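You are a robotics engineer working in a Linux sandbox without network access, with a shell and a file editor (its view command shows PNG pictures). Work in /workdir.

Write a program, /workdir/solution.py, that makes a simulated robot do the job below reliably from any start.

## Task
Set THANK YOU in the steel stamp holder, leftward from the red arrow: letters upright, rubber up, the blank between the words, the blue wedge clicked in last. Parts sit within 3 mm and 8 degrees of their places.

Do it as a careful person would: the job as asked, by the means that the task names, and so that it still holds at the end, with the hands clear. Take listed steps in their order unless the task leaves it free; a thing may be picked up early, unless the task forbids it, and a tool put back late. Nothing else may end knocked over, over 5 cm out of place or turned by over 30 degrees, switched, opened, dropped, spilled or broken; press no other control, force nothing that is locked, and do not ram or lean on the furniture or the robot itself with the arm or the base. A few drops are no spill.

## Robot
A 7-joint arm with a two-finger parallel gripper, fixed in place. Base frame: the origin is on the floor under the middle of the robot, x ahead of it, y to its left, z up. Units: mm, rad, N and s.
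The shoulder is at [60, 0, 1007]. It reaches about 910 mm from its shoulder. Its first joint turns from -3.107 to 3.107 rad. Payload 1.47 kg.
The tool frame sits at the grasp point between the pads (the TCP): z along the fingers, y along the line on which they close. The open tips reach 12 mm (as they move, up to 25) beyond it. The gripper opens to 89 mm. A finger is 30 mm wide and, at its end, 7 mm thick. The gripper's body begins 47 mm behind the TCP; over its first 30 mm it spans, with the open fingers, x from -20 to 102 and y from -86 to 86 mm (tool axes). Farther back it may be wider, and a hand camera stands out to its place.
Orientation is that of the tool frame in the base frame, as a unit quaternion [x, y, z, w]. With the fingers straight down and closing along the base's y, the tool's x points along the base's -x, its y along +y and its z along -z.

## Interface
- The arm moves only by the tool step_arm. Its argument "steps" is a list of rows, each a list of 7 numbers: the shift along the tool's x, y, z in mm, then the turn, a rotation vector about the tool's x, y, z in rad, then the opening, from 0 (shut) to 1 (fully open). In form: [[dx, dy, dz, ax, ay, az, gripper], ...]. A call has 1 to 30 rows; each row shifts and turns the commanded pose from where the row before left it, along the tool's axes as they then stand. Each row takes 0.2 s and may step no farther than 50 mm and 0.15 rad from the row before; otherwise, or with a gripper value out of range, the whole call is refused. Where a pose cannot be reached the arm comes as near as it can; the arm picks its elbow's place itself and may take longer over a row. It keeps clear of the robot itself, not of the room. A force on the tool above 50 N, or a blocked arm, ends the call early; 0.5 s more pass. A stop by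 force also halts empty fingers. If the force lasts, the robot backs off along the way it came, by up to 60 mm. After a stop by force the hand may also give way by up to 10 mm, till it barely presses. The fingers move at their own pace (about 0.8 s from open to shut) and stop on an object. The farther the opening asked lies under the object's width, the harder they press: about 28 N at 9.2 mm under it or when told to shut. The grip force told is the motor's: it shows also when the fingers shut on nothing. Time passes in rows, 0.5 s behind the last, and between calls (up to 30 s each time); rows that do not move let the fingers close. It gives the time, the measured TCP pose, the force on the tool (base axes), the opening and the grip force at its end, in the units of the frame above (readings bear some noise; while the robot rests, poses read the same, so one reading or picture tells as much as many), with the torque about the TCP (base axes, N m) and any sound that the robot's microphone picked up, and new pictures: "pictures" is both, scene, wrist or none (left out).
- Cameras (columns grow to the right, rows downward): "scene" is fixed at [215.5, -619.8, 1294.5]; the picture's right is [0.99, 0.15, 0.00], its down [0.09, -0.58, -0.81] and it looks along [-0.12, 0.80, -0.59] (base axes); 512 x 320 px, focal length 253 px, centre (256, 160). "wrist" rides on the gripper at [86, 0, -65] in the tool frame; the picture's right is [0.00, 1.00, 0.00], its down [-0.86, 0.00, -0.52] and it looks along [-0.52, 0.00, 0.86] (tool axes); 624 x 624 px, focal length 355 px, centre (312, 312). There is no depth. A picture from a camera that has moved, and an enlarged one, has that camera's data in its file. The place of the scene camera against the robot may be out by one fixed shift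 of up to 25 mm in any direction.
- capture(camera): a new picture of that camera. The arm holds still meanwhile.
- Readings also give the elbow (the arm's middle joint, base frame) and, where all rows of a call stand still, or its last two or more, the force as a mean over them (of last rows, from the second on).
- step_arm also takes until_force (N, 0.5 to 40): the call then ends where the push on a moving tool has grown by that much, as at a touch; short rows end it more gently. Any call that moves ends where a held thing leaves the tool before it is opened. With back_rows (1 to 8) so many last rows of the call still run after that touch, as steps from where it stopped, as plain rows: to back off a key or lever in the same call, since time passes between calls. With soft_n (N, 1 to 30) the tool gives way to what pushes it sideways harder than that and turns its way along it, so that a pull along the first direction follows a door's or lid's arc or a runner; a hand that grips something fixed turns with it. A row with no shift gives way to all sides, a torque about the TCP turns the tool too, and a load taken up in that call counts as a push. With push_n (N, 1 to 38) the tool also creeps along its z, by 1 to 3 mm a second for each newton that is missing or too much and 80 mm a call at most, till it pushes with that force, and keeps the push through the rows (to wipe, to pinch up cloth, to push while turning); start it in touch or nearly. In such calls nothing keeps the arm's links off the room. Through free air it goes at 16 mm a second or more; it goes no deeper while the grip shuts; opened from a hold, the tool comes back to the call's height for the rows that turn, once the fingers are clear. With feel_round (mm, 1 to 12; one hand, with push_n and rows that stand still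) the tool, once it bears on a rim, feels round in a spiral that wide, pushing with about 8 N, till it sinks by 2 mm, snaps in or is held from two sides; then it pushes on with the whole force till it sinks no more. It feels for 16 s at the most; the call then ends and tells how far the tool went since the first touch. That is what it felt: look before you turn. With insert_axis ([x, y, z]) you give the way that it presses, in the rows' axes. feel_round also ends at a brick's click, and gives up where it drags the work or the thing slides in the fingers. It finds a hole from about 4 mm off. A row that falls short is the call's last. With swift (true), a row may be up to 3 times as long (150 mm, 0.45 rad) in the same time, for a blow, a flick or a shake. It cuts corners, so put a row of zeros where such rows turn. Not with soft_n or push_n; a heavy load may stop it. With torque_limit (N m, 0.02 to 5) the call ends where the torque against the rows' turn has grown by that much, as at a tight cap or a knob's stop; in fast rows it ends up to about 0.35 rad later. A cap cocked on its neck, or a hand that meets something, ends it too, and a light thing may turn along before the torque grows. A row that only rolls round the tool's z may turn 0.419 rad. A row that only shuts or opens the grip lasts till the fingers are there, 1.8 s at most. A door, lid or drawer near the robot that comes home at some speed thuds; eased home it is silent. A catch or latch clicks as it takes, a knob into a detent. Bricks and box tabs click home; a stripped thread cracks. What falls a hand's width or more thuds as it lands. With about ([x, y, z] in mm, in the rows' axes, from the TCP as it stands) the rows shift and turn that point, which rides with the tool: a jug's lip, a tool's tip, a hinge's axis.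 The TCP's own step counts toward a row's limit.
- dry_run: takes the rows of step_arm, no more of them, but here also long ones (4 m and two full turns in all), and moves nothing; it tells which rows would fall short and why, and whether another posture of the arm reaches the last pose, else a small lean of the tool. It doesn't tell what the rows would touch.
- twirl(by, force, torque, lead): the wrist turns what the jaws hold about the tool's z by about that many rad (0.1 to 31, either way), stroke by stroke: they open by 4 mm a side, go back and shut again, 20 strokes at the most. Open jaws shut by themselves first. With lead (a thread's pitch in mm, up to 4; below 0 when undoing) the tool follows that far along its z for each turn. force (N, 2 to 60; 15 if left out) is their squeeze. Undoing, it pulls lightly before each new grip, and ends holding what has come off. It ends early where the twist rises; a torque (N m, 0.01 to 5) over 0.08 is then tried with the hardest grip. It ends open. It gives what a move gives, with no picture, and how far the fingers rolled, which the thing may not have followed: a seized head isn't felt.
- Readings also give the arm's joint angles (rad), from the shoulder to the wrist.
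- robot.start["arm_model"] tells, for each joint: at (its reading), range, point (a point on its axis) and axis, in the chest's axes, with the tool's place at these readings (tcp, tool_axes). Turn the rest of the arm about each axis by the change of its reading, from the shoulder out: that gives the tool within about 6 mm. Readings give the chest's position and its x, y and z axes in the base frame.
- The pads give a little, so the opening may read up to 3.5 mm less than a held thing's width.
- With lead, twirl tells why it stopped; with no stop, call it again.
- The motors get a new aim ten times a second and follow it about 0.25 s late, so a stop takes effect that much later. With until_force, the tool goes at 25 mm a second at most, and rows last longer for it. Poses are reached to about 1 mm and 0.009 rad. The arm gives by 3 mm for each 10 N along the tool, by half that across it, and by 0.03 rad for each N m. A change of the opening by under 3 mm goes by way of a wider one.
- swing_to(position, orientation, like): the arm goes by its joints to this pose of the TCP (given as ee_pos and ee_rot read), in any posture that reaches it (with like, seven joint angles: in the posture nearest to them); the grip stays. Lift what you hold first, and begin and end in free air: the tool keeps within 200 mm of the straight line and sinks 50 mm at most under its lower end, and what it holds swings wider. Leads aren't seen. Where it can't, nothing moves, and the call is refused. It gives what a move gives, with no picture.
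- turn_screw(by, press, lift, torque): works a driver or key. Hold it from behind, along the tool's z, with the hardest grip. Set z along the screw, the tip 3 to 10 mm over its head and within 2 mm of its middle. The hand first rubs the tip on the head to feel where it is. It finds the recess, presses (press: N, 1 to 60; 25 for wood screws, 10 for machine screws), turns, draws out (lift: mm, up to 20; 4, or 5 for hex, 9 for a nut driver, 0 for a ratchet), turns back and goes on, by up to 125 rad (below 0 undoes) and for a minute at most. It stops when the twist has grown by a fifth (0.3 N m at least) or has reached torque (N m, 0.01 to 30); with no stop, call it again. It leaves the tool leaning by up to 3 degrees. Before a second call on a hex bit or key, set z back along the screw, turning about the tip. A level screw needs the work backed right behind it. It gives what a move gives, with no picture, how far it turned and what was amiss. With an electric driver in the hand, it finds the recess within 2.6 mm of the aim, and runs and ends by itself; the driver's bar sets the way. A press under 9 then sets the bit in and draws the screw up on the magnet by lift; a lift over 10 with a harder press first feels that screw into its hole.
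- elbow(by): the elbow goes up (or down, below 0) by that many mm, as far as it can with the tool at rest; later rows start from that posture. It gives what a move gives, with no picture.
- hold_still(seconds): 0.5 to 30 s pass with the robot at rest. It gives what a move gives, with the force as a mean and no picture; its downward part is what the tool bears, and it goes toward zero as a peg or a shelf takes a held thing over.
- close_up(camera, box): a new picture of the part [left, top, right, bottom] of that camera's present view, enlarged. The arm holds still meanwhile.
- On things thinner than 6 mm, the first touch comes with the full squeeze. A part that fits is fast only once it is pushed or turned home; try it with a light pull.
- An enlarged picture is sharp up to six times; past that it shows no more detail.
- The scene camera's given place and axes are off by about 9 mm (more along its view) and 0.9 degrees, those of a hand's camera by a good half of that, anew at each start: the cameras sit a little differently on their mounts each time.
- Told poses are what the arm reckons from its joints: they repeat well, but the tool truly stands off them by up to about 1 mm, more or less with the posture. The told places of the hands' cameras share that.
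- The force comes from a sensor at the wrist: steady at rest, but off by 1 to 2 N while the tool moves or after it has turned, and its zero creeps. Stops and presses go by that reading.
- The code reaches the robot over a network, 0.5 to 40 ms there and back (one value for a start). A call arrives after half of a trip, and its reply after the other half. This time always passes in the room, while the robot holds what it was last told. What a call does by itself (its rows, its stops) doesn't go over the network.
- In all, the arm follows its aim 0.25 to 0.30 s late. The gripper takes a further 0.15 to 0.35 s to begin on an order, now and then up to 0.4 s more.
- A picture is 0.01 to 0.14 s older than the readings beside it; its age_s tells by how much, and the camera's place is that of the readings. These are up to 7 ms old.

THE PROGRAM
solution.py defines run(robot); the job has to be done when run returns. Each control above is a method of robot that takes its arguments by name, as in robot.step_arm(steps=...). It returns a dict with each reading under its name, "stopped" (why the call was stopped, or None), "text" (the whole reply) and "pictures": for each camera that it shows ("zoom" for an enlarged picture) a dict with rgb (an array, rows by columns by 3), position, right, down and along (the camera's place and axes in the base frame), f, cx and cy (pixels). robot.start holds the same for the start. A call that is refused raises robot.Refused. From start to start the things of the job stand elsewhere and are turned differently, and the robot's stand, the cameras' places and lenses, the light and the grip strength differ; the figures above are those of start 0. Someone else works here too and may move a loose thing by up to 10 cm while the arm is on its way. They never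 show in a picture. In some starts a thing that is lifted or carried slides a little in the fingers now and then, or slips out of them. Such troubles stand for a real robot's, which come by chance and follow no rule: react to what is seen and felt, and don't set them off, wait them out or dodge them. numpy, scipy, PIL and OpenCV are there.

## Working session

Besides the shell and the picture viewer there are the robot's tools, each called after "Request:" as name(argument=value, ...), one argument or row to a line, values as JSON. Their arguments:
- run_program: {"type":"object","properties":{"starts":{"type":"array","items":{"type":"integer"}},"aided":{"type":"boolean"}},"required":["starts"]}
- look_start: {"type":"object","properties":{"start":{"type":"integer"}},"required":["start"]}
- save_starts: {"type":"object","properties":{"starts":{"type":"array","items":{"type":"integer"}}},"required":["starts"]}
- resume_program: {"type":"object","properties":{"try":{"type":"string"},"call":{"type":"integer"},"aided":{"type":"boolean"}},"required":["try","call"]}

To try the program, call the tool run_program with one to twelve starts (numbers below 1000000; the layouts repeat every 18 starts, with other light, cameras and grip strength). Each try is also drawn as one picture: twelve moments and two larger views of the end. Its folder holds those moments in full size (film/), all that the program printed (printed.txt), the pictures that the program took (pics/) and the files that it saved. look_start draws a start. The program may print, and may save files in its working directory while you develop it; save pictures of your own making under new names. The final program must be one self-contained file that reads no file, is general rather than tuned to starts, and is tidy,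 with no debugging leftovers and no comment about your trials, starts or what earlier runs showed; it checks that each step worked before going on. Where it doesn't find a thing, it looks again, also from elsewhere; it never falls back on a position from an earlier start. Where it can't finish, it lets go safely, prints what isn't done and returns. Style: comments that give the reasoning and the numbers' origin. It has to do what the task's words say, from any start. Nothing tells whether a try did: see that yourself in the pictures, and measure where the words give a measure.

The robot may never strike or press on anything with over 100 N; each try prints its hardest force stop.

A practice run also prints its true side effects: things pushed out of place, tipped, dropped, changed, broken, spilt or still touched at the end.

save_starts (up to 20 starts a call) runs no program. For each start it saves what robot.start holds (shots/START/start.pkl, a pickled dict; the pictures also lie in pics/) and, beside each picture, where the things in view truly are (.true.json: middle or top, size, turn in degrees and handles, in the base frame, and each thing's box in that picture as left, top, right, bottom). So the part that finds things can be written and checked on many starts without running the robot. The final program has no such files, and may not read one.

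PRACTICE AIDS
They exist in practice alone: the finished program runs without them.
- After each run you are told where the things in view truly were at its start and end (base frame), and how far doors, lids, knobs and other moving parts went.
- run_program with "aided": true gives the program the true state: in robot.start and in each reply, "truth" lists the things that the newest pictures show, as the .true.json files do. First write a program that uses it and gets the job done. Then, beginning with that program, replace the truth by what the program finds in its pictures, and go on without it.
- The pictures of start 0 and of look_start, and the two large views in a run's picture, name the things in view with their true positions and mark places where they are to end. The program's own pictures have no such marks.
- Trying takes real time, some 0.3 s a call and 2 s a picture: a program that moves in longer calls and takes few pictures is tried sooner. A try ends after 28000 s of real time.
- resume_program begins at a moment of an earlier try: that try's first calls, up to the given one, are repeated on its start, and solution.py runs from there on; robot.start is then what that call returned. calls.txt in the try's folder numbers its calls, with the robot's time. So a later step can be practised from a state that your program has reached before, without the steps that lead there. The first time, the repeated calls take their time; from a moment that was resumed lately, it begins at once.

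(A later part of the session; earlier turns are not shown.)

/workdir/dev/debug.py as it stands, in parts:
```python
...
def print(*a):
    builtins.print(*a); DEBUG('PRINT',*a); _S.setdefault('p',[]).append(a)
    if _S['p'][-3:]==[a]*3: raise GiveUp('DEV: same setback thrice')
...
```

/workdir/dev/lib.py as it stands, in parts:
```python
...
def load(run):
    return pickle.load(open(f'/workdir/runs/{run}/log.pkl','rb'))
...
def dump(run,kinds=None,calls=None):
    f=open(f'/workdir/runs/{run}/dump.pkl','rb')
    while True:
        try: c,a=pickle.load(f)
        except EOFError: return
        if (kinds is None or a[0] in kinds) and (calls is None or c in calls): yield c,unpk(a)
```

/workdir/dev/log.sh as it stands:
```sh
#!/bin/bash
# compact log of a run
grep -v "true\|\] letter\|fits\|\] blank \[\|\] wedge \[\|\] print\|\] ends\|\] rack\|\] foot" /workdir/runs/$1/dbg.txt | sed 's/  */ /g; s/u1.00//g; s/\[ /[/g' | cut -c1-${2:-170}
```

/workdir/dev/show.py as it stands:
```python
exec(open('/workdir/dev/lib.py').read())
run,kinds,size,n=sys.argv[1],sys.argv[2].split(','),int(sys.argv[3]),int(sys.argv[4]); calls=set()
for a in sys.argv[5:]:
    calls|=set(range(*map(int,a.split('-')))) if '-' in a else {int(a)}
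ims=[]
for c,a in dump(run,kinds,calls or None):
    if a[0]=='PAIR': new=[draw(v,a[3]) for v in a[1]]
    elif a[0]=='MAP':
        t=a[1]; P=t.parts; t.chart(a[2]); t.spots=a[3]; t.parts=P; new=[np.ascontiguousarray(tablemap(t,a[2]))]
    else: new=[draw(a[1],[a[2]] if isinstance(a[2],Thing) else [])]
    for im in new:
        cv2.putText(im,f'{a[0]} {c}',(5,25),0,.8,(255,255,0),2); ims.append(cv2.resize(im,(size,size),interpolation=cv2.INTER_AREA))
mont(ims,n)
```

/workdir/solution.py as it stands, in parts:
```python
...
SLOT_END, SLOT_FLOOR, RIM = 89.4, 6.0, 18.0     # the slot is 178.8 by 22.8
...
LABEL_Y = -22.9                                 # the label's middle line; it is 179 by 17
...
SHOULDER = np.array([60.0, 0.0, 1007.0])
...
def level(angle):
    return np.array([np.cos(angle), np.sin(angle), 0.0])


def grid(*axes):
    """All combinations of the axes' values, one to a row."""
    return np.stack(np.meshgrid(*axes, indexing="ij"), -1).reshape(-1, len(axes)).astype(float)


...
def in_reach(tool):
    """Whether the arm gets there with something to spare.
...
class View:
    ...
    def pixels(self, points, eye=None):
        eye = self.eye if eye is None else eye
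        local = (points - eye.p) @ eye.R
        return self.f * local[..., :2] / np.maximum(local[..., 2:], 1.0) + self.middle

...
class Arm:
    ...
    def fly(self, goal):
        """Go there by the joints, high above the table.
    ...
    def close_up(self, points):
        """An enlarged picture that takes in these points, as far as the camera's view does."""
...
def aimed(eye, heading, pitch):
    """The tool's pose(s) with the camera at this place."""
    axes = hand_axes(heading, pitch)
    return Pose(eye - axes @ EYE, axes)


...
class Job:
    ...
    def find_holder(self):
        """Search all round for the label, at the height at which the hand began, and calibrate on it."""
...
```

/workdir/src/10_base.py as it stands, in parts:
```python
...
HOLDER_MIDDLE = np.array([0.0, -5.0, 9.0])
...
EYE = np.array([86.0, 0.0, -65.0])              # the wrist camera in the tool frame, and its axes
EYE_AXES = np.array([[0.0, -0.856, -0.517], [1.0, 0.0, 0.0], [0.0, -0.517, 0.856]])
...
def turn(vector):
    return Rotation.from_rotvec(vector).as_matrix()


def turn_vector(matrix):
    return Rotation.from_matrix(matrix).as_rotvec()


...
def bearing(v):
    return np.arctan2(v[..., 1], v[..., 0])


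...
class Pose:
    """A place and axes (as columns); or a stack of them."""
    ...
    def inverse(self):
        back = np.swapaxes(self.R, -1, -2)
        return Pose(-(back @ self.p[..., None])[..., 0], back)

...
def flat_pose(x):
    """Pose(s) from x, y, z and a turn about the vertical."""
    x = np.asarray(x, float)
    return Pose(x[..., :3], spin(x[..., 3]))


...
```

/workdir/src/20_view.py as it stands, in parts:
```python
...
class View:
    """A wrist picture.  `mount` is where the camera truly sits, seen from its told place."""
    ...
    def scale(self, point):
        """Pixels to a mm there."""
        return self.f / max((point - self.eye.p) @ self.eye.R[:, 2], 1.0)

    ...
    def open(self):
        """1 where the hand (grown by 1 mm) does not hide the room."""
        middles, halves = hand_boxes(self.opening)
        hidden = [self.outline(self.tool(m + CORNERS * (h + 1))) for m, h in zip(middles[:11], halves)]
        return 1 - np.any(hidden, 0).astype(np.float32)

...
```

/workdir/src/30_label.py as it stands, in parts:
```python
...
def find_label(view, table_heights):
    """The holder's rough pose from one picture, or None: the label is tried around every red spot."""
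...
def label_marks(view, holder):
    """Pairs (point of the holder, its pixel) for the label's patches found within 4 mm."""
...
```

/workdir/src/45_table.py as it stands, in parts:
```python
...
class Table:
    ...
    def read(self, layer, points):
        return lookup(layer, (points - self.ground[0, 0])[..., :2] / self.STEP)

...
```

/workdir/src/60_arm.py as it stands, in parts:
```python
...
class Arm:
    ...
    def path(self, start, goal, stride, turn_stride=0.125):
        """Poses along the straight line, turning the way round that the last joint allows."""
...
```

```bash
cd /workdir && grep -v "true" runs/058_start125/dbg.txt | sed 's/  */ /g' | cut -c1-200 | head -60; echo; bash dev/log.sh 058_start118 160 | grep -n "MAP\|PRINT\|N\[" | head -20
```

```text
[22] CAL 7 [ 2.62 0.02 -1.48] [-0.22 4.45 -0.38] [348.27 347.93 767.1 ] 0.74
[34] rack [515.16 126.5 2.32] 1.8062794
[34] MAP 184
[38] letter [496.55 232.73 758.1 ] U 0.31 Y 0.33 A 0.41
[38] letter [529.55 196.73 758.1 ] L 0.61 L 0.59 F 0.57
[38] blank [483.55 153.73 758.1 ] 1.55 1.43 1.26 1.26 1.23 1.23 1.11 0.93 1.37 [ 0. -0.02 1. ] [-0.56 -0.98 -0.49] [0.88 0.38] [0.93 0.32] [0.86 0.55] [0.94 0.72]
[38] blank [524.55 195.73 758.1 ] 0.95 0.93 0.88 0.80 0.77 0.73 0.73 0.71 0.96 [ 0.15 0.98 -0.09] [ 5.43 3.72 -2.51] [0.77 0.5 ] [0.91 0.53] [0.81 0.68] [0.85 0.67]
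[38] blank [489.55 225.73 758.1 ] 0.89 0.73 0.65 0.64 0.59 0.48 0.44 0.33 0.84 [-0. 0. 1.] [-1.07 -1.03 -0.65] [0.86 0.57] [0.82 0.52] [0.79 0.52] [0.96 0.72]
[38] PAIR [472.55 172.73 758.1 ] 
[42] letter [617.21 -18.27 758.1 ] T 0.60 L 0.56 K 0.85
[42] wedge [587.21 50.73 758.1 ] 1.50 1.41 1.40 1.25 1.20 1.18 1.01 -3.58 1.33 [-0.03 0. 1. ] [-0.27 -1.17 -0.47] [0.89 0.54] [0.91 0.51] [0.88 0.79] [0.85 0.65]
[42] foot [0. 0. 1.] 1.49 [ 0. 0. -1.] 1.46
[42] PAIR [597.21 26.73 758.1 ] K[617.6 -18.6 775.1]y-40u1.00 wedge[587.3 51.6 784.1]y134u1.00 
[46] letter [346.55 261.73 758.1 ] Y 0.87 A 0.68 T 0.64
[46] PAIR [360.55 270.73 758.1 ] Y[347.1 262.3 775.1]y-61u1.00 
[50] letter [743.21 9.73 758.1 ] Y 0.65 T 0.57 A 0.56
[50] letter [683.21 26.73 758.1 ] A 0.91 Y 0.76 L 0.61
[50] PAIR [727.21 14.73 758.1 ] A[684. 27. 775.1]y135u1.00 
[54] letter [406.21 144.73 758.1 ] F 0.76 F 0.88 L 0.48
[54] letter [351.21 98.73 758.1 ] Y 0.65 A 0.58 T 0.89
[54] PAIR [387.21 134.73 758.1 ] F[406.8 145. 783.1]y-46u1.00 T[351.4 98.7 775.1]y178u1.00 
[58] letter [617.88 -18.61 758.1 ] T 0.66 K 0.88 L 0.47
[58] PAIR [619.88 -18.61 758.1 ] K[618.5 -18.3 775.1]y-40u1.00 
[62] letter [519.55 119.06 758.1 ] E 0.76 F 0.51 L 0.41
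[62] letter [474.55 76.06 758.1 ] N 0.87 L 0.48 N 0.60
[62] PAIR [488.55 94.06 758.1 ] N[474.6 76.6 783.1]y-46u1.00 
[66] letter [486.21 -21.27 758.1 ] L 0.23 U 0.85 T 0.63
[66] PAIR [469.21 -27.27 758.1 ] U[488.3 -21.7 775.1]y-178u1.00 
[70] letter [528.55 197.39 758.1 ] L 0.76 L 0.64 F 0.55
[70] letter [495.55 232.39 758.1 ] O 0.89 U 0.57 O 0.36
[70] PAIR [516.55 215.39 758.1 ] O[495.5 232.7 783.1]y-46u1.00 
[74] PAIR [911.88 119.39 758.1 ] 
[78] PAIR [171.88 232.73 758.1 ] 
[81] REFUSED swing_to it found no way there; nothing moved
[82] TEXT dry_run would fall short: row 1 (row 1: the arm would meet the robot's body; short by 11.0 mm and 0.0 rad; no clear posture reaches the last pose from here; it does with the tool turned by [
[86] PAIR [134.55 742.73 758.1 ] 
[90] PAIR [391.88 811.39 758.1 ] 
[94] wedge [667.88 373.06 758.1 ] 0.52 0.46 0.44 0.28 0.58 [0.16 0.19 0.97] [-10.23 3.07 8.93] [0.47 0.69] [0.4 0.5] [0.32 0.58] [0.67 0.63]
[94] PAIR [681.88 348.06 758.1 ] 
[98] PAIR [504.55 600.06 758.1 ] 
[102] letter [125.88 874.06 758.1 ] A 0.42 Y 0.15 K 0.37
[102] PAIR [159.88 830.06 758.1 ] 
[106] blank [708.88 215.39 758.1 ] 1.18 1.03 1.01 0.77 1.28 [-0.99 -0.06 0.16] [-0.48 1.56 2.36] [0.75 0.64] [0.7 0.57] [0.74 0.64] [0.75 0.68]
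[106] blank [706.88 228.39 758.1 ] 1.19 1.03 1.01 0.92 1.28 [-0.99 -0.06 0.16] [-0.43 1.49 2.33] [0.74 0.64] [0.7 0.57] [0.74 0.64] [0.75 0.68]
[106] blank [693.88 237.39 758.1 ] 0.83 0.65 0.65 0.58 1.11 [-0.99 0.05 -0.17] [-0.28 0.39 -3.35] [0.66 0.55] [0.69 0.42] [0.79 0.59] [0.68 0.53]
[106] PAIR [731.88 235.39 758.1 ] 
[109] REFUSED swing_to it found no way there; nothing moved
[110] TEXT dry_run would fall short: row 1 (row 1: the arm would meet the robot's body; short by 130.0 mm and 0.0 rad; no clear posture reaches the last pose from here)
[114] PAIR [699.88 617.39 758.1 ] 
[118] letter [352.36 98.66 758.1 ] L 0.72 A 0.57 Y 0.63
[118] PAIR [351.36 98.66 758.1 ] 
[118] PRINT Looking again: T is not found.
[129] rack [518.57 124.07 2.36] 1.9372922
[129] MAP 273
[133] PAIR [380.06 323.02 758.1 ] 
[137] PAIR [317.4 387.62 758.1 ] 
[141] letter [529.88 197.73 758.1 ] L 0.73 L 0.88 F 0.47
[141] letter [517.88 118.73 758.1 ] E 0.75 L 0.33 F 0.49
[141] blank [483.88 153.73 758.1 ] 1.58 1.46 1.19 1.19 1.18 1.16 1.03 1.00 1.38 [-0. -0. 1.] [-1.27 -1.25 -0.69] [0.95 0.43] [0.89 0.46] [0.96 0.8 ] [0.81 0.47]
[141] print 0.8829079

2:[28] MAP 47
57:[193] PRINT Looking again: N is not found.
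58:[205] MAP 37
83:[285] PRINT Looking again: N is not found.
84:[296] MAP 42
89:[308] PAIR [616.19 17.25 759.09] N[615. 17.9 776.1]y-138 
92:[320] PAIR [614.96 17.87 759.09] N[615.3 18.3 776.1]y42 
94:[323] GLANCE N[616.3 15.4 776.1]y39 [-1.15 2.8 -0. ] [0. 0. -2.93] 0.00 34.40
95:[323] PRINT Looking again: N is not where it was.
97:[337] MAP 48
102:[349] PAIR [676.19 17.25 759.09] N[678.3 19.3 776.1]y39 
106:[365] PAIR [678.33 19.29 759.09] N[678.3 19.2 776.1]y-141 
108:[368] GLANCE N[679.5 19.6 776.1]y-141 [-1.24 -0.42 0. ] [0. 0. -0.17] 0.97 33.90
111:[377] HAND N[458.9 334.9 848.6]y134 [0.2 -0.85 0.53] 0.40 22.10
115:[390] PAIR [450.85 388.13 759.09] A[450.8 388.6 782.1]y-47 H[463.2 375.5 782.1]y133 N[438.2 401.5 782.1]y-47 T[475.7 362.6 782.1]y-47 
127:[420] PAIR [438.64 401.77 759.09] N[438.2 401.5 782.1]y133 A[450.7 388.5 782.1]y-47 H[463.1 375.4 782.1]y-47 T[475.7 362.4 782.1]y-46 K[425.9 414.7 782.1]y-47 
139:[449] PAIR [426.11 414.35 759.09] N[438.2 401.1 782.1]y-47 A[450.7 388.1 782.1]y-47 K[426. 414.3 782.1]y-47 H[463.1 375. 782.1]y-47 blank[413.3 427.8 781.1]y134
149:[477] PAIR [412.5 427.36 759.09] N[438.1 401.1 782.1]y133 A[450.5 388.1 782.1]y-46 K[425.9 414.3 782.1]y-47 Y[400.5 440.9 782.1]y-47 blank[413.3 427.6 781.1]y13
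165:[517] PAIR [401.13 440.27 759.09] K[425.5 414. 782.1]y-47 N[437.7 400.9 782.1]y133 Y[400.7 440.1 782.1]y-47 O[388.1 453.1 782.1]y133 blank[413.1 427.2 781.1]y13
181:[559] PAIR [450.56 387.8 759.09] A[451.1 388.8 782.1]y-47 N[438.7 401.9 782.1]y133 H[463.4 375.7 782.1]y-47 T[475.9 362.7 782.1]y-47 K[426.5 415.1 782.1]y-47 
```

```bash
cd /workdir && for r in runs/0[45]*/dbg.txt; do echo -n "$(basename $(dirname $r)) "; grep -m1 CAL $r | sed 's/  */ /g'; done | tail -32; python3 dev/show.py 058_start125 PAIR 450 4 38 50 118 141; for s in 118 119 120 121 122 123 124 125 126 127 128 129; do python3 - <<E
import json,glob,numpy as np
a=[json.load(open(f)) for f in sorted(glob.glob('runs/057_start$s/pics/*_zoom.json'))]
w=json.load(open('runs/057_start$s/pics/000_wrist.json'))
print($s,w['f'],np.percentile([x['age_s'] for x in a],[0,50,100]))
E
done
```

```text
041_start115 042_start115 045_start46 [18] CAL 7 [ 0.26 -2.16 -3.18] [ 1.78 -9.86 10.76] [417.58 417.62 768.38] 0.18
045_start47 [16] CAL 7 [ 2.54 -7.45 8.16] [ 3.35 -2.14 -0.82] [488.03 345.56 768.26] 0.27
045_start48 [18] CAL 7 [-6.48 -0.78 -3.1 ] [-7.82 -6.2 10.4 ] [382.56 311.35 768.66] 0.14
045_start49 [16] CAL 7 [-0.45 -1.67 -2.45] [-9.23 -4.46 -6.07] [239.42 593.13 768.94] 0.14
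045_start50 [16] CAL 7 [ 5.02 3.14 -7.48] [ 8.3 -2.01 -7.05] [346.56 417.86 768.89] 0.19
045_start51 [22] CAL 7 [ -0.58 -3.65 -14.16] [-5.7 10.09 -2.77] [382.97 453.05 768.02] 0.16
046_start112 [16] CAL 7 [ 1.72 -3.72 -5.91] [-3.6 2.59 -5.35] [523.35 311.9 768.57] 0.27
047_start49 048_start51 049_start49 [16] CAL 7 [-0.61 -1.75 -2.3 ] [-9.2 -3.23 -8.95] [239.34 593.19 768.75] 0.20
050_start53 [26] CAL 7 [ -0.28 -3.88 -12.62] [3.67 3.08 8.54] [347.25 347.28 769.07] 0.14
050_start54 [16] CAL 7 [-2.87 0.71 13.1 ] [-10.12 -0.03 4.84] [346.7 416.87 768.04] 0.28
050_start55 [22] CAL 7 [0.8 4.79 1.68] [-1.81 -5.72 -0.31] [416.55 487.21 768.05] 0.20
050_start56 [22] CAL 7 [-0.55 1.69 1.25] [-9.64 -3.53 3.97] [417.19 345.99 768.6 ] 0.15
050_start57 [16] CAL 7 [ 0.46 0.25 -11.58] [-3.34 -4.59 4.74] [452.4 381.79 768.01] 0.27
050_start58 [22] CAL 7 [ 4.43 -1.91 0.62] [ 1.6 -8.49 -1.53] [524.27 311.06 768.54] 0.18
052_start57 [22] CAL 7 [ -0.26 0.64 -11.51] [-3.25 -2.72 5.87] [452.16 381.55 767.94] 0.23
053_start55 054_start59 [16] CAL 7 [-1.98 0.5 3.44] [ 2.37 -1.71 9.65] [452.82 380.65 768.64] 0.29
054_start60 [16] CAL 7 [-0.13 -2.82 6.28] [ 1.18 -5.61 -11.33] [489.19 416.8 768.21] 0.27
054_start61 [22] CAL 7 [-1.13 3.86 0.62] [12.28 -5.1 -1.75] [416.04 346.66 768.91] 0.18
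054_start63 [16] CAL 7 [-0.39 -1.17 -2.91] [ 0.53 -0.27 1.2 ] [453.18 452.38 767.99] 0.18
054_start67 [20] CAL 6 [-1.48 1.19 2.05] [-3.37 3.68 -1.48] [240.63 594.14 769.71] 0.23
054_start75 [16] CAL 7 [-0.69 -1.4 -4.23] [-9.75 -5.13 5.01] [452.13 381.5 768.78] 0.10
055_start60 [16] CAL 7 [ 0. -2.95 6.02] [ 1.36 -6.15 -11.2 ] [489.35 417.01 768.5 ] 0.35
056_start61 [16] CAL 7 [-0.9 3.74 0.61] [11.75 -5.49 -2.6 ] [416.14 346.58 768.98] 0.21
058_start118 [16] CAL 7 [2.67 2.17 7.55] [ 2.76 -5.16 6.62] [416.61 417.76 768.09] 0.33
058_start125 [22] CAL 7 [ 2.62 0.02 -1.48] [-0.22 4.45 -0.38] [348.27 347.93 767.1 ] 0.74
118 355.2 [0.071 0.087 0.105]
119 355.2 [0.075 0.093 0.108]
120 355.2 [0.019 0.034 0.051]
121 355.2 [0.019 0.036 0.052]
122 355.2 [0.018 0.033 0.051]
123 355.2 [0.019 0.038 0.052]
124 355.2 [0.105 0.122 0.138]
125 355.2 [0.023 0.039 0.056]
126 355.2 [0.014 0.033 0.047]
127 355.2 [0.02  0.035 0.052]
128 355.2 [0.018 0.034 0.05 ]
129 355.2 [0.018 0.034 0.051]
```

View /workdir/dev/a.png

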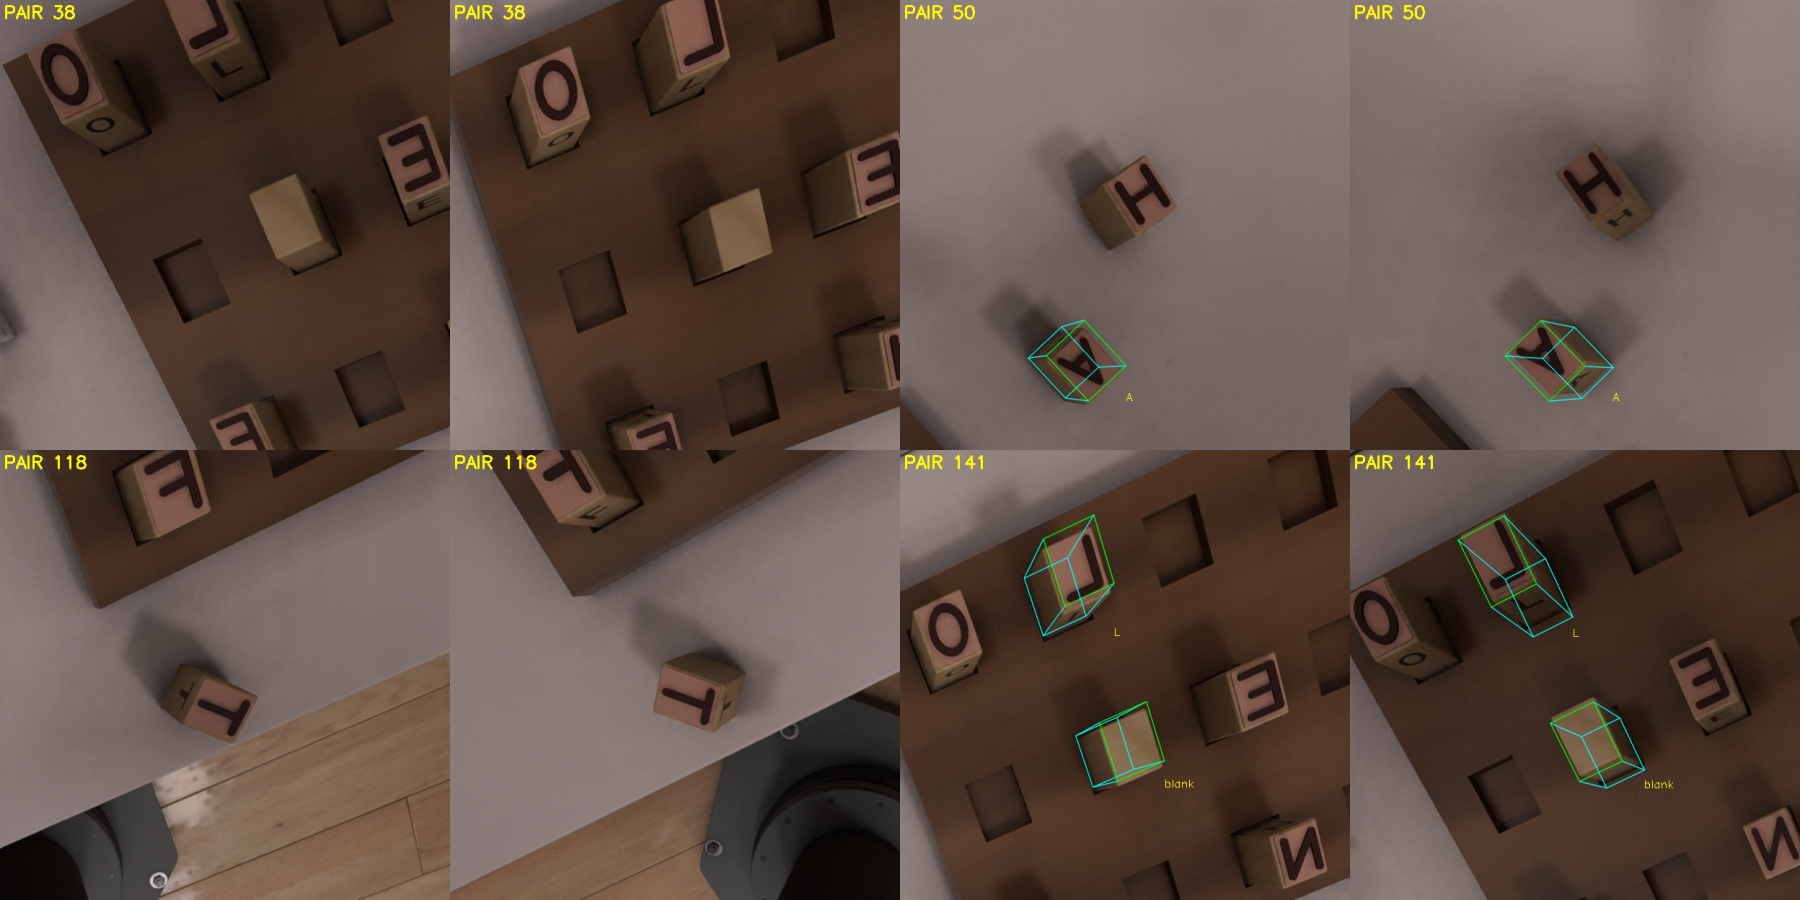

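```bash
cd /workdir && cat > dev/cal.py <<'E'
exec(open('/workdir/dev/lib.py').read())
import json
def pic(f,mount=I,opening=89.,white=None):
    j=json.load(open(f)); j['rgb']=np.array(Image.open(f[:-5]+'.png').convert('RGB'))
    v=View(j,I,opening,mount,white); v.tool=v.told@Pose(EYE,turn(turn_vector(EYE_AXES))).inverse; return v
def sight(run):
    f=f'/tmp/sight_{run}.pkl'
    F=sorted(glob.glob(f'runs/{run}/pics/*_zoom.json'),key=lambda s:int(s.split('/')[-1].split('_')[0]))[:7]
    V=[pic(x) for x in F]
    if not os.path.exists(f):
        M=[];h=None
        for v in V:
            r=find_label(v,760+np.arange(-30,31,6.)); M.append(label_marks(v,r) if r else []); h=r or h
        pickle.dump((M,h.p,h.R),open(f,'wb'))
    M,p,R=pickle.load(open(f,'rb'))
    return [(v,m) for v,m in zip(V,M) if len(m)>4],Pose(p,R)
def fit(S,holder,sf=1e-6,sk=1e-6,st=1e-6,sr=1e-6,sp=.3):
    n=len(S)
    def err(x):
        o=[]; mount=Pose(x[4:7],turn(x[7:10])); H=flat_pose(x[:4]); H=Pose(H.p,turn([x[12],x[13],0])@H.R)
        for (v,m),s in zip(S,x[14:].reshape(-1,6)):
            P,px=(np.array(c) for c in zip(*m)); eye=Pose(v.told.p+s[:3],turn(s[3:])@v.told.R)@mount
            l=eye.inverse(H(P)); u=l[:,:2]/l[:,2:]; u=u*(1+x[10]+x[11]*(u**2).sum(1,keepdims=True))
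            o.append(((v.f*u+v.middle-px)/v.scale(H.p)).ravel())
        return np.concatenate(o)
    x0=np.r_[holder.p,bearing(holder.R[:,0]),np.zeros(10+6*n)]
    w=np.r_[[8]*3,[.01]*3,sf,sk,st,st,([sp]*3+[sr]*3)*n]
    r=least_squares(lambda y:np.r_[err(np.r_[y[:4],y[4:]*w])/.06,y[4:]],x0,x_scale='jac'); x=np.r_[r.x[:4],r.x[4:]*w]
    return x,2*r.cost,err(x).std()
if __name__=='__main__':
  np.set_printoptions(precision=2,suppress=True,linewidth=220)
  for run in sys.argv[1:]:
    S,h=sight(run); print(run,len(S))
    for k in [{},dict(sf=.02),dict(sf=.02,sk=.05),dict(st=.005),dict(sr=.001)]:
        x,c,e=fit(S,h,**k); print(f'  {str(k):28} chi {c:6.0f} e {e:.3f} slack {x[14:].reshape(-1,6)[:,:3].std():.2f}',flat_pose(x[:4])(HOLDER_MIDDLE),x[4:7],x[7:10]*1e3,x[10:14]*1e3)
E
python3 dev/cal.py 057_start125 058_start125 057_start118 057_start119 057_start120
```

```text
057_start125 7
  {}                           chi    230 e 0.055 slack 0.73 [348.19 347.94 767.23] [ 2.65 -0.05 -1.63] [-0.64  4.81 -3.38] [-0.  0.  0.  0.]
  {'sf': 0.02}                 chi    227 e 0.055 slack 0.72 [348.17 347.96 767.31] [ 2.64  0.1  -0.62] [-0.2   4.82 -3.2 ] [-4.35 -0.    0.    0.  ]
  {'sf': 0.02, 'sk': 0.05}     chi    227 e 0.055 slack 0.72 [348.17 347.96 767.31] [ 2.64  0.11 -0.63] [-0.18  4.82 -3.2 ] [-4.31  0.08  0.    0.  ]
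  {'st': 0.005}                chi    164 e 0.046 slack 0.61 [348.07 348.16 767.26] [ 2.4  -0.61 -1.77] [ -2.71   6.69 -10.24] [-0.    0.    3.78  3.48]
  {'sr': 0.001}                chi    134 e 0.034 slack 0.48 [348.4  347.88 767.43] [ 1.83 -0.2  -1.85] [ -1.11  10.32 -15.91] [-0.  0.  0.  0.]
058_start125 7
  {}                           chi    252 e 0.060 slack 0.74 [348.27 347.93 767.1 ] [ 2.63  0.02 -1.48] [-0.22  4.44 -0.38] [-0.  0.  0.  0.]
  {'sf': 0.02}                 chi    249 e 0.060 slack 0.73 [348.26 347.95 767.17] [ 2.61  0.15 -0.61] [ 0.16  4.45 -0.23] [-3.78 -0.    0.    0.  ]
  {'sf': 0.02, 'sk': 0.05}     chi    249 e 0.060 slack 0.73 [348.26 347.94 767.17] [ 2.62  0.02 -0.35] [-0.31  4.42 -0.15] [-4.58 -1.58  0.    0.  ]
  {'st': 0.005}                chi    172 e 0.049 slack 0.61 [348.14 348.17 767.12] [ 2.34 -0.6  -1.63] [-2.5   6.54 -8.11] [-0.    0.    4.17  3.83]
  {'sr': 0.001}                chi    144 e 0.038 slack 0.48 [348.51 347.87 767.28] [ 1.81 -0.15 -1.68] [ -0.72  10.05 -13.55] [-0.  0.  0.  0.]
057_start118 7
  {}                           chi     80 e 0.045 slack 0.19 [416.59 418.   768.39] [2.99 1.71 7.24] [ 1.95 -5.02 -1.01] [-0.  0.  0. -0.]
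  {'sf': 0.02}                 chi     80 e 0.045 slack 0.19 [416.59 418.   768.4 ] [2.99 1.71 7.25] [ 1.95 -5.02 -1.01] [-0.07  0.    0.    0.  ]
  {'sf': 0.02, 'sk': 0.05}     chi     79 e 0.045 slack 0.19 [416.59 418.   768.39] [2.98 1.85 6.95] [ 2.45 -4.99 -1.07] [ 0.9   1.65  0.   -0.  ]
  {'st': 0.005}                chi     80 e 0.045 slack 0.19 [416.58 418.01 768.4 ] [2.98 1.68 7.23] [ 1.86 -4.95 -1.28] [0.   0.   0.25 0.05]
  {'sr': 0.001}                chi     47 e 0.033 slack 0.11 [416.54 418.03 768.43] [2.84 1.81 7.22] [ 2.29 -3.88 -4.27] [-0.  0. -0. -0.]
057_start119 7
  {}                           chi     95 e 0.043 slack 0.32 [487.06 346.23 767.74] [  2.32   2.59 -12.33] [ 0.92 -8.24 13.23] [ 0. -0.  0.  0.]
  {'sf': 0.02}                 chi     94 e 0.043 slack 0.32 [487.07 346.23 767.72] [  2.33   2.55 -12.65] [ 0.82 -8.24 13.19] [ 1.33 -0.    0.    0.  ]
  {'sf': 0.02, 'sk': 0.05}     chi     94 e 0.043 slack 0.32 [487.06 346.23 767.72] [  2.32   2.58 -12.7 ] [ 0.92 -8.23 13.18] [1.48 0.37 0.   0.  ]
  {'st': 0.005}                chi     94 e 0.043 slack 0.32 [487.05 346.25 767.75] [  2.29   2.53 -12.35] [ 0.7  -8.04 12.5 ] [ 0.   -0.    0.47  0.29]
  {'sr': 0.001}                chi     56 e 0.031 slack 0.20 [487.01 346.26 767.69] [  2.14   2.58 -12.28] [ 0.95 -7.08  9.95] [ 0.  0.  0. -0.]
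057_start120 7
  {}                           chi     72 e 0.044 slack 0.13 [382.5  311.3  768.89] [-1.6  -0.26 -5.85] [ 1.7   7.09 -4.2 ] [ 0. -0.  0.  0.]
  {'sf': 0.02}                 chi     71 e 0.044 slack 0.12 [382.5  311.3  768.87] [-1.6  -0.29 -6.12] [ 1.6   7.09 -4.23] [ 1.13 -0.    0.   -0.  ]
  {'sf': 0.02, 'sk': 0.05}     chi     71 e 0.043 slack 0.12 [382.5  311.3  768.87] [-1.59 -0.45 -5.82] [ 1.04  7.05 -4.17] [ 0.24 -2.07  0.    0.  ]
  {'st': 0.005}                chi     71 e 0.044 slack 0.13 [382.49 311.31 768.89] [-1.61 -0.28 -5.86] [ 1.61  7.17 -4.49] [ 0.   -0.    0.24  0.07]
  {'sr': 0.001}                chi     34 e 0.027 slack 0.10 [382.5  311.27 768.91] [-1.32 -0.23 -5.87] [ 1.75  5.67 -1.66] [ 0. -0. -0. -0.]
```

```bash
cd /workdir && cat > dev/calexp.py <<'E'

def DEBUG(*a): pass
import pickle
def run(robot):
    job=Job(robot); arm=job.arm; log=[]; cu=arm.close_up
    def spy(points):
        v=cu(points); log.append((v,np.array(arm.reply['joint angles']),{k:arm.reply.get(k) for k in('chest position','chest axes')})); return v
    arm.close_up=spy
    holder=job.find_holder(); n=len(log)
    rng=np.random.default_rng(1); az=bearing(holder.p-SHOULDER); mid=holder([0,LABEL_Y,RIM])
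    while len(log)<n+22:
        eye=np.r_[(SHOULDER+rng.uniform(330,700)*level(az+rng.uniform(-.35,.35)))[:2],holder.p[2]+290]
        tool=aimed(eye,az+rng.uniform(-1.6,1.6)*(len(log)%2),rng.uniform(0,.6))
        if not in_reach(tool): continue
        px=arm.first_view.pixels(holder(grid([-90,90],[LABEL_Y],[RIM])),tool@Pose(EYE,EYE_AXES))
        if px.min()<20 or px[:,0].max()>600 or px[:,1].max()>400: continue
        with suppress(Setback):
            arm.fly(tool); arm.close_up(holder(grid([-115, 115], [LABEL_Y - 25, LABEL_Y + 25], [RIM])))
    out=[dict(marks=label_marks(replace_eye(v,arm),holder),q=q,c=c,f=v.f,middle=v.middle,p=v.told.p,R=v.told.R,tp=v.tool.p,tR=v.tool.R) for v,q,c in log]
    pickle.dump(dict(n=n,views=out,holder=(holder.p,holder.R),start={k:v for k,v in robot.start.items() if k not in('pictures',)}),open('cal.pkl','wb'))
def replace_eye(v,arm): v.eye=v.told@arm.mount; return v
E
cat src/*.py dev/calexp.py > solution.py; python3 - <<'E'
import pickle,glob
s=pickle.load(open(glob.glob('/workdir/shots/*/start.pkl')[0],'rb')); print(s.keys()); print(s['arm_model'])
E
```

```text
dict_keys(['stopped', 'text', 'time', 'ee_pos', 'ee_rot', 'wrist_force', 'ft_torque', 'grip_width', 'grip_force', 'joint angles', 'elbow', 'chest position', 'chest axes', 'pictures', 'arm_model'])
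{'at': [0.78278, 0.04381, 0.02566, 1.64794, -0.00105, 1.45002, -2.33455], 'range': [[-3.05433, 3.05433], [-2.02458, 2.05949], [-3.05433, 3.05433], [-0.05236, 3.15905], [-3.05433, 3.05433], [-1.65806, 3.10669], [-3.05433, 3.05433]], 'point': [[60.0, 0.0, 0.0], [60.0, 0.0, 0.0], [69.1, 9.1, 292.7], [105.3, 47.0, 290.4], [346.6, 299.6, 326.0], [346.6, 299.6, 326.0], [399.1, 354.6, 229.0]], 'axis': [[0.0, 0.0, 1.0], [-0.7053, 0.7089, 0.0], [0.0311, 0.0309, 0.999], [-0.7232, 0.6907, 0.0011], [0.6855, 0.718, -0.1206], [-0.7233, 0.6906, 0.0001], [-0.0002, -0.0001, -1.0]], 'slides': [False, False, False, False, False, False, False], 'tcp': [399.1, 354.6, 79.2], 'tool_axes': [[-1.0, -0.0015, 0.0002], [-0.0015, 1.0, -0.0001], [-0.0002, -0.0001, -1.0]]}
```

Request:
run_program(
  starts=[125,118,119,60],
  aided=true,
)

```text
start 125: the program ran to its end; ended at 84 s after 66 calls; force stops 0; side effects: none; picture: runs/059_start125/film.png
truly, at the start (base frame, mm): letter t block middle [350.0, 97.0, 777.0], turned 180.0 degrees; letter h block middle [741.0, 12.0, 777.0], turned -53.0 degrees; letter a block middle [681.0, 28.0, 777.0], turned 136.0 degrees; letter n block middle [472.0, 77.0, 785.0], turned -45.0 degrees; letter k block middle [616.0, -17.0, 777.0], turned -38.0 degrees; blank stamp block middle [482.0, 154.0, 784.0], turned -45.0 degrees; letter y block middle [345.0, 261.0, 777.0], turned -60.0 degrees; letter o block middle [492.0, 232.0, 785.0], turned -45.0 degrees; letter u block middle [485.0, -21.0, 777.0], turned -177.0 degrees; blue wedge middle [584.0, 53.0, 786.0], turned -45.0 degrees; letter e block middle [516.0, 120.0, 785.0], turned -45.0 degrees; letter f block middle [404.0, 144.0, 785.0], turned -45.0 degrees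; letter stamp rack middle [516.0, 120.0, 767.0], turned -45.0 degrees; letter l block middle [526.0, 198.0, 785.0], turned -45.0 degrees
truly, at the end (base frame, mm): letter t block middle [350.0, 97.0, 777.0], turned 180.0 degrees; letter n block middle [472.0, 77.0, 785.0], turned -45.0 degrees; letter k block middle [616.0, -17.0, 777.0], turned -38.0 degrees; blank stamp block middle [482.0, 154.0, 784.0], turned -45.0 degrees; letter y block middle [345.0, 261.0, 777.0], turned -60.0 degrees; letter o block middle [492.0, 232.0, 785.0], turned -45.0 degrees; letter u block middle [485.0, -21.0, 777.0], turned -177.0 degrees; blue wedge middle [584.0, 53.0, 786.0], turned -45.0 degrees; steel stamp holder middle [346.0, 347.0, 769.0], turned -45.0 degrees; letter l block middle [526.0, 198.0, 785.0], turned -45.0 degrees; letter f block middle [404.0, 144.0, 785.0], turned -45.0 degrees; inner tile bottom flap middle [526.0, 467.0, 763.0], turned to 12.1 degrees (shut 180.0, open 0.0); bread tile middle [551.0, 493.0, 762.0], turned -46.0 degrees; inner tile right flap middle [575.0, 468.0, 765.0], turned to 28.1 degrees (shut 180.0, open 0.0); inner tile left flap middle [527.0, 517.0, 763.0], turned to 16.1 degrees (shut 180.0, open 0.0); paper triangle middle [627.0, 367.0, 762.0], its own corners [[618.0, 365.0, 762.0], [633.0, 355.0, 762.0], [633.0, 355.0, 762.0], [629.0, 381.0, 762.0]], 100% lying open
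truly, parts that move: inner tile right flap turns from 180 (shut) to 0 (open) degrees: 28.1 at the start, 28.1 to 28.1 on the way, 28.1 at the end; inner tile bottom flap turns from 180 (shut) to 0 (open) degrees: 12.1 at the start, 12.1 to 12.1 on the way, 12.1 at the end; inner tile left flap turns from 180 (shut) to 0 (open) degrees: 16.1 at the start, 16.1 to 16.1 on the way, 16.1 at the end; outer tile bottom flap turns from 180 (shut) to 0 (open) degrees: 10.1 at the start, 10.1 to 10.1 on the way, 10.1 at the end; outer tile left flap turns from 180 (shut) to 0 (open) degrees: 9.1 at the start, 9.1 to 9.1 on the way, 9.1 at the end; inner tile top flap turns from 180 (shut) to 0 (open) degrees: 34 at the start, 34 to 34 on the way, 34 at the end

start 118: the program ran to its end; ended at 64 s after 60 calls; force stops 0; side effects: none; picture: runs/059_start118/film.png
truly, at the start (base frame, mm): letter t block middle [371.0, 333.0, 777.0], turned 22.0 degrees; letter h block middle [541.0, 63.0, 777.0], turned -149.0 degrees; letter a block middle [413.0, 238.0, 777.0], turned 36.0 degrees; letter n block middle [616.0, 18.0, 777.0], turned 43.0 degrees; letter k block middle [512.0, 100.0, 777.0], turned -149.0 degrees; blank stamp block middle [745.0, 47.0, 776.0], turned -124.0 degrees; letter y block middle [450.0, 152.0, 777.0], turned 13.0 degrees; letter o block middle [563.0, 303.0, 785.0], turned -45.0 degrees; letter u block middle [621.0, 157.0, 785.0], turned -45.0 degrees; blue wedge middle [714.0, 102.0, 778.0], turned -20.0 degrees; steel stamp holder middle [417.0, 417.0, 769.0], turned -45.0 degrees; letter f block middle [475.0, 215.0, 785.0], turned -45.0 degrees
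truly, at the end (base frame, mm): letter t block middle [371.0, 333.0, 777.0], turned 22.0 degrees; letter h block middle [541.0, 63.0, 777.0], turned -149.0 degrees; letter a block middle [413.0, 238.0, 777.0], turned 36.0 degrees; letter n block middle [616.0, 18.0, 777.0], turned 43.0 degrees; letter k block middle [512.0, 100.0, 777.0], turned -149.0 degrees; blank stamp block middle [745.0, 47.0, 776.0], turned -124.0 degrees; letter y block middle [450.0, 152.0, 777.0], turned 13.0 degrees; letter o block middle [563.0, 303.0, 785.0], turned -45.0 degrees; letter u block middle [621.0, 157.0, 785.0], turned -45.0 degrees; blue wedge middle [714.0, 102.0, 778.0], turned -20.0 degrees; steel stamp holder middle [417.0, 417.0, 769.0], turned -45.0 degrees; letter f block middle [475.0, 215.0, 785.0], turned -45.0 degrees; inner tile bottom flap middle [596.0, 538.0, 763.0], turned to 12.1 degrees (shut 180.0, open 0.0); letter l block middle [597.0, 269.0, 785.0], turned -45.0 degrees; inner tile left flap middle [598.0, 588.0, 763.0], turned to 16.1 degrees (shut 180.0, open 0.0); bread tile middle [622.0, 563.0, 762.0], turned -46.0 degrees
truly, parts that move: inner tile bottom flap turns from 180 (shut) to 0 (open) degrees: 12.1 at the start, 12.1 to 12.1 on the way, 12.1 at the end; inner tile left flap turns from 180 (shut) to 0 (open) degrees: 16.1 at the start, 16.1 to 16.1 on the way, 16.1 at the end; outer tile bottom flap turns from 180 (shut) to 0 (open) degrees: 10.1 at the start, 10.1 to 10.1 on the way, 10.1 at the end; outer tile right flap turns from 180 (shut) to 0 (open) degrees: 14.1 at the start, 14.1 to 14.1 on the way, 14.1 at the end; inner tile right flap turns from 180 (shut) to 0 (open) degrees: 28.1 at the start, 28.1 to 28.1 on the way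, 28.1 at the end

start 119: the program ran to its end; ended at 62 s after 62 calls; force stops 0; side effects: none; picture: runs/059_start119/film.png
truly, at the start (base frame, mm): letter t block middle [649.0, -56.0, 777.0], turned 19.0 degrees; letter h block middle [710.0, 151.0, 785.0], turned -45.0 degrees; letter a block middle [498.0, 183.0, 777.0], turned -62.0 degrees; letter n block middle [776.0, -24.0, 777.0], turned -37.0 degrees; letter k block middle [476.0, 132.0, 777.0], turned -51.0 degrees; blank stamp block middle [628.0, 290.0, 776.0], turned -131.0 degrees; letter y block middle [599.0, 8.0, 777.0], turned -31.0 degrees; letter o block middle [417.0, 243.0, 777.0], turned 57.0 degrees; letter u block middle [551.0, 54.0, 777.0], turned -9.0 degrees; blue wedge middle [470.0, 224.0, 778.0], turned -21.0 degrees; letter f block middle [555.0, 130.0, 785.0], turned -45.0 degrees; letter e block middle [666.0, 107.0, 785.0], turned -45.0 degrees
truly, at the end (base frame, mm): letter t block middle [649.0, -56.0, 777.0], turned 19.0 degrees; letter a block middle [498.0, 183.0, 777.0], turned -62.0 degrees; letter n block middle [776.0, -24.0, 777.0], turned -37.0 degrees; letter k block middle [476.0, 132.0, 777.0], turned -51.0 degrees; blank stamp block middle [628.0, 290.0, 776.0], turned -131.0 degrees; letter y block middle [599.0, 8.0, 777.0], turned -31.0 degrees; letter o block middle [417.0, 243.0, 777.0], turned 57.0 degrees; letter u block middle [551.0, 54.0, 777.0], turned -9.0 degrees; blue wedge middle [470.0, 224.0, 778.0], turned -21.0 degrees; steel stamp holder middle [488.0, 347.0, 769.0], turned -45.0 degrees; letter f block middle [555.0, 130.0, 785.0], turned -45.0 degrees; inner tile bottom flap middle [667.0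, 467.0, 763.0], turned to 12.1 degrees (shut 180.0, open 0.0); outer tile bottom flap middle [608.0, 587.0, 763.0], turned to 10.1 degrees (shut 180.0, open 0.0); inner tile left flap middle [669.0, 517.0, 763.0], turned to 16.1 degrees (shut 180.0, open 0.0); bread tile middle [693.0, 493.0, 762.0], turned -46.0 degrees; inner tile right flap middle [717.0, 468.0, 765.0], turned to 28.1 degrees (shut 180.0, open 0.0)
truly, parts that move: inner tile bottom flap turns from 180 (shut) to 0 (open) degrees: 12.1 at the start, 12.1 to 12.1 on the way, 12.1 at the end; inner tile left flap turns from 180 (shut) to 0 (open) degrees: 16.1 at the start, 16.1 to 16.1 on the way, 16.1 at the end; outer tile bottom flap turns from 180 (shut) to 0 (open) degrees: 10.1 at the start, 10.1 to 10.1 on the way, 10.1 at the end; outer tile right flap turns from 180 (shut) to 0 (open) degrees: 14.1 at the start, 14.1 to 14.1 on the way, 14.1 at the end; inner tile right flap turns from 180 (shut) to 0 (open) degrees: 28.1 at the start, 28.1 to 28.1 on the way, 28.1 at the end

start 60: the program ran to its end; ended at 68 s after 60 calls; force stops 0; side effects: none; picture: runs/059_start60/film.png
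truly, at the start (base frame, mm): letter t block middle [468.0, 251.0, 777.0], turned -119.0 degrees; letter h block middle [472.0, 197.0, 777.0], turned -57.0 degrees; letter a block middle [498.0, 300.0, 777.0], turned -165.0 degrees; letter n block middle [803.0, 93.0, 777.0], turned -38.0 degrees; letter k block middle [776.0, 58.0, 777.0], turned -132.0 degrees; blank stamp block middle [581.0, 85.0, 776.0], turned 48.0 degrees; letter y block middle [658.0, 13.0, 777.0], turned 36.0 degrees; letter o block middle [407.0, 331.0, 777.0], turned 150.0 degrees; letter u block middle [693.0, -16.0, 777.0], turned 12.0 degrees; blue wedge middle [816.0, 128.0, 767.0], turned 35.0 degrees; letter f block middle [546.0, 215.0, 785.0], turned -45.0 degrees; steel stamp holder middle [488.0, 417.0, 769.0], turned -45.0 degrees; letter e block middle [658.0, 191.0, 785.0], turned -45.0 degrees; letter l block middle [667.0, 269.0, 785.0], turned -45.0 degrees; letter stamp rack middle [658.0, 191.0, 767.0], turned -45.0 degrees
truly, at the end (base frame, mm): letter t block middle [468.0, 251.0, 777.0], turned -119.0 degrees; letter h block middle [472.0, 197.0, 777.0], turned -57.0 degrees; letter a block middle [498.0, 300.0, 777.0], turned -165.0 degrees; letter n block middle [803.0, 93.0, 777.0], turned -38.0 degrees; letter k block middle [776.0, 58.0, 777.0], turned -132.0 degrees; blank stamp block middle [581.0, 85.0, 776.0], turned 48.0 degrees; letter y block middle [658.0, 13.0, 777.0], turned 36.0 degrees; letter o block middle [407.0, 331.0, 777.0], turned 150.0 degrees; letter u block middle [693.0, -16.0, 777.0], turned 12.0 degrees; blue wedge middle [816.0, 128.0, 767.0], turned 35.0 degrees; steel stamp holder middle [488.0, 417.0, 769.0], turned -45.0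 degrees; letter f block middle [546.0, 215.0, 785.0], turned -45.0 degrees; bread tile middle [693.0, 563.0, 762.0], turned -46.0 degrees; letter l block middle [667.0, 269.0, 785.0], turned -45.0 degrees; bread tile middle [636.0, 680.0, 762.0], turned -51.0 degrees; grey craft mat middle [742.0, 531.0, 761.0], turned -45.0 degrees
truly, parts that move: inner tile bottom flap turns from 180 (shut) to 0 (open) degrees: 12.1 at the start, 12.1 to 12.1 on the way, 12.1 at the end; inner tile left flap turns from 180 (shut) to 0 (open) degrees: 16.1 at the start, 16.1 to 16.1 on the way, 16.1 at the end; outer tile bottom flap turns from 180 (shut) to 0 (open) degrees: 10.1 at the start, 10.1 to 10.1 on the way, 10.1 at the end; inner tile right flap turns from 180 (shut) to 0 (open) degrees: 28.1 at the start, 28.1 to 28.1 on the way, 28.1 at the end
```

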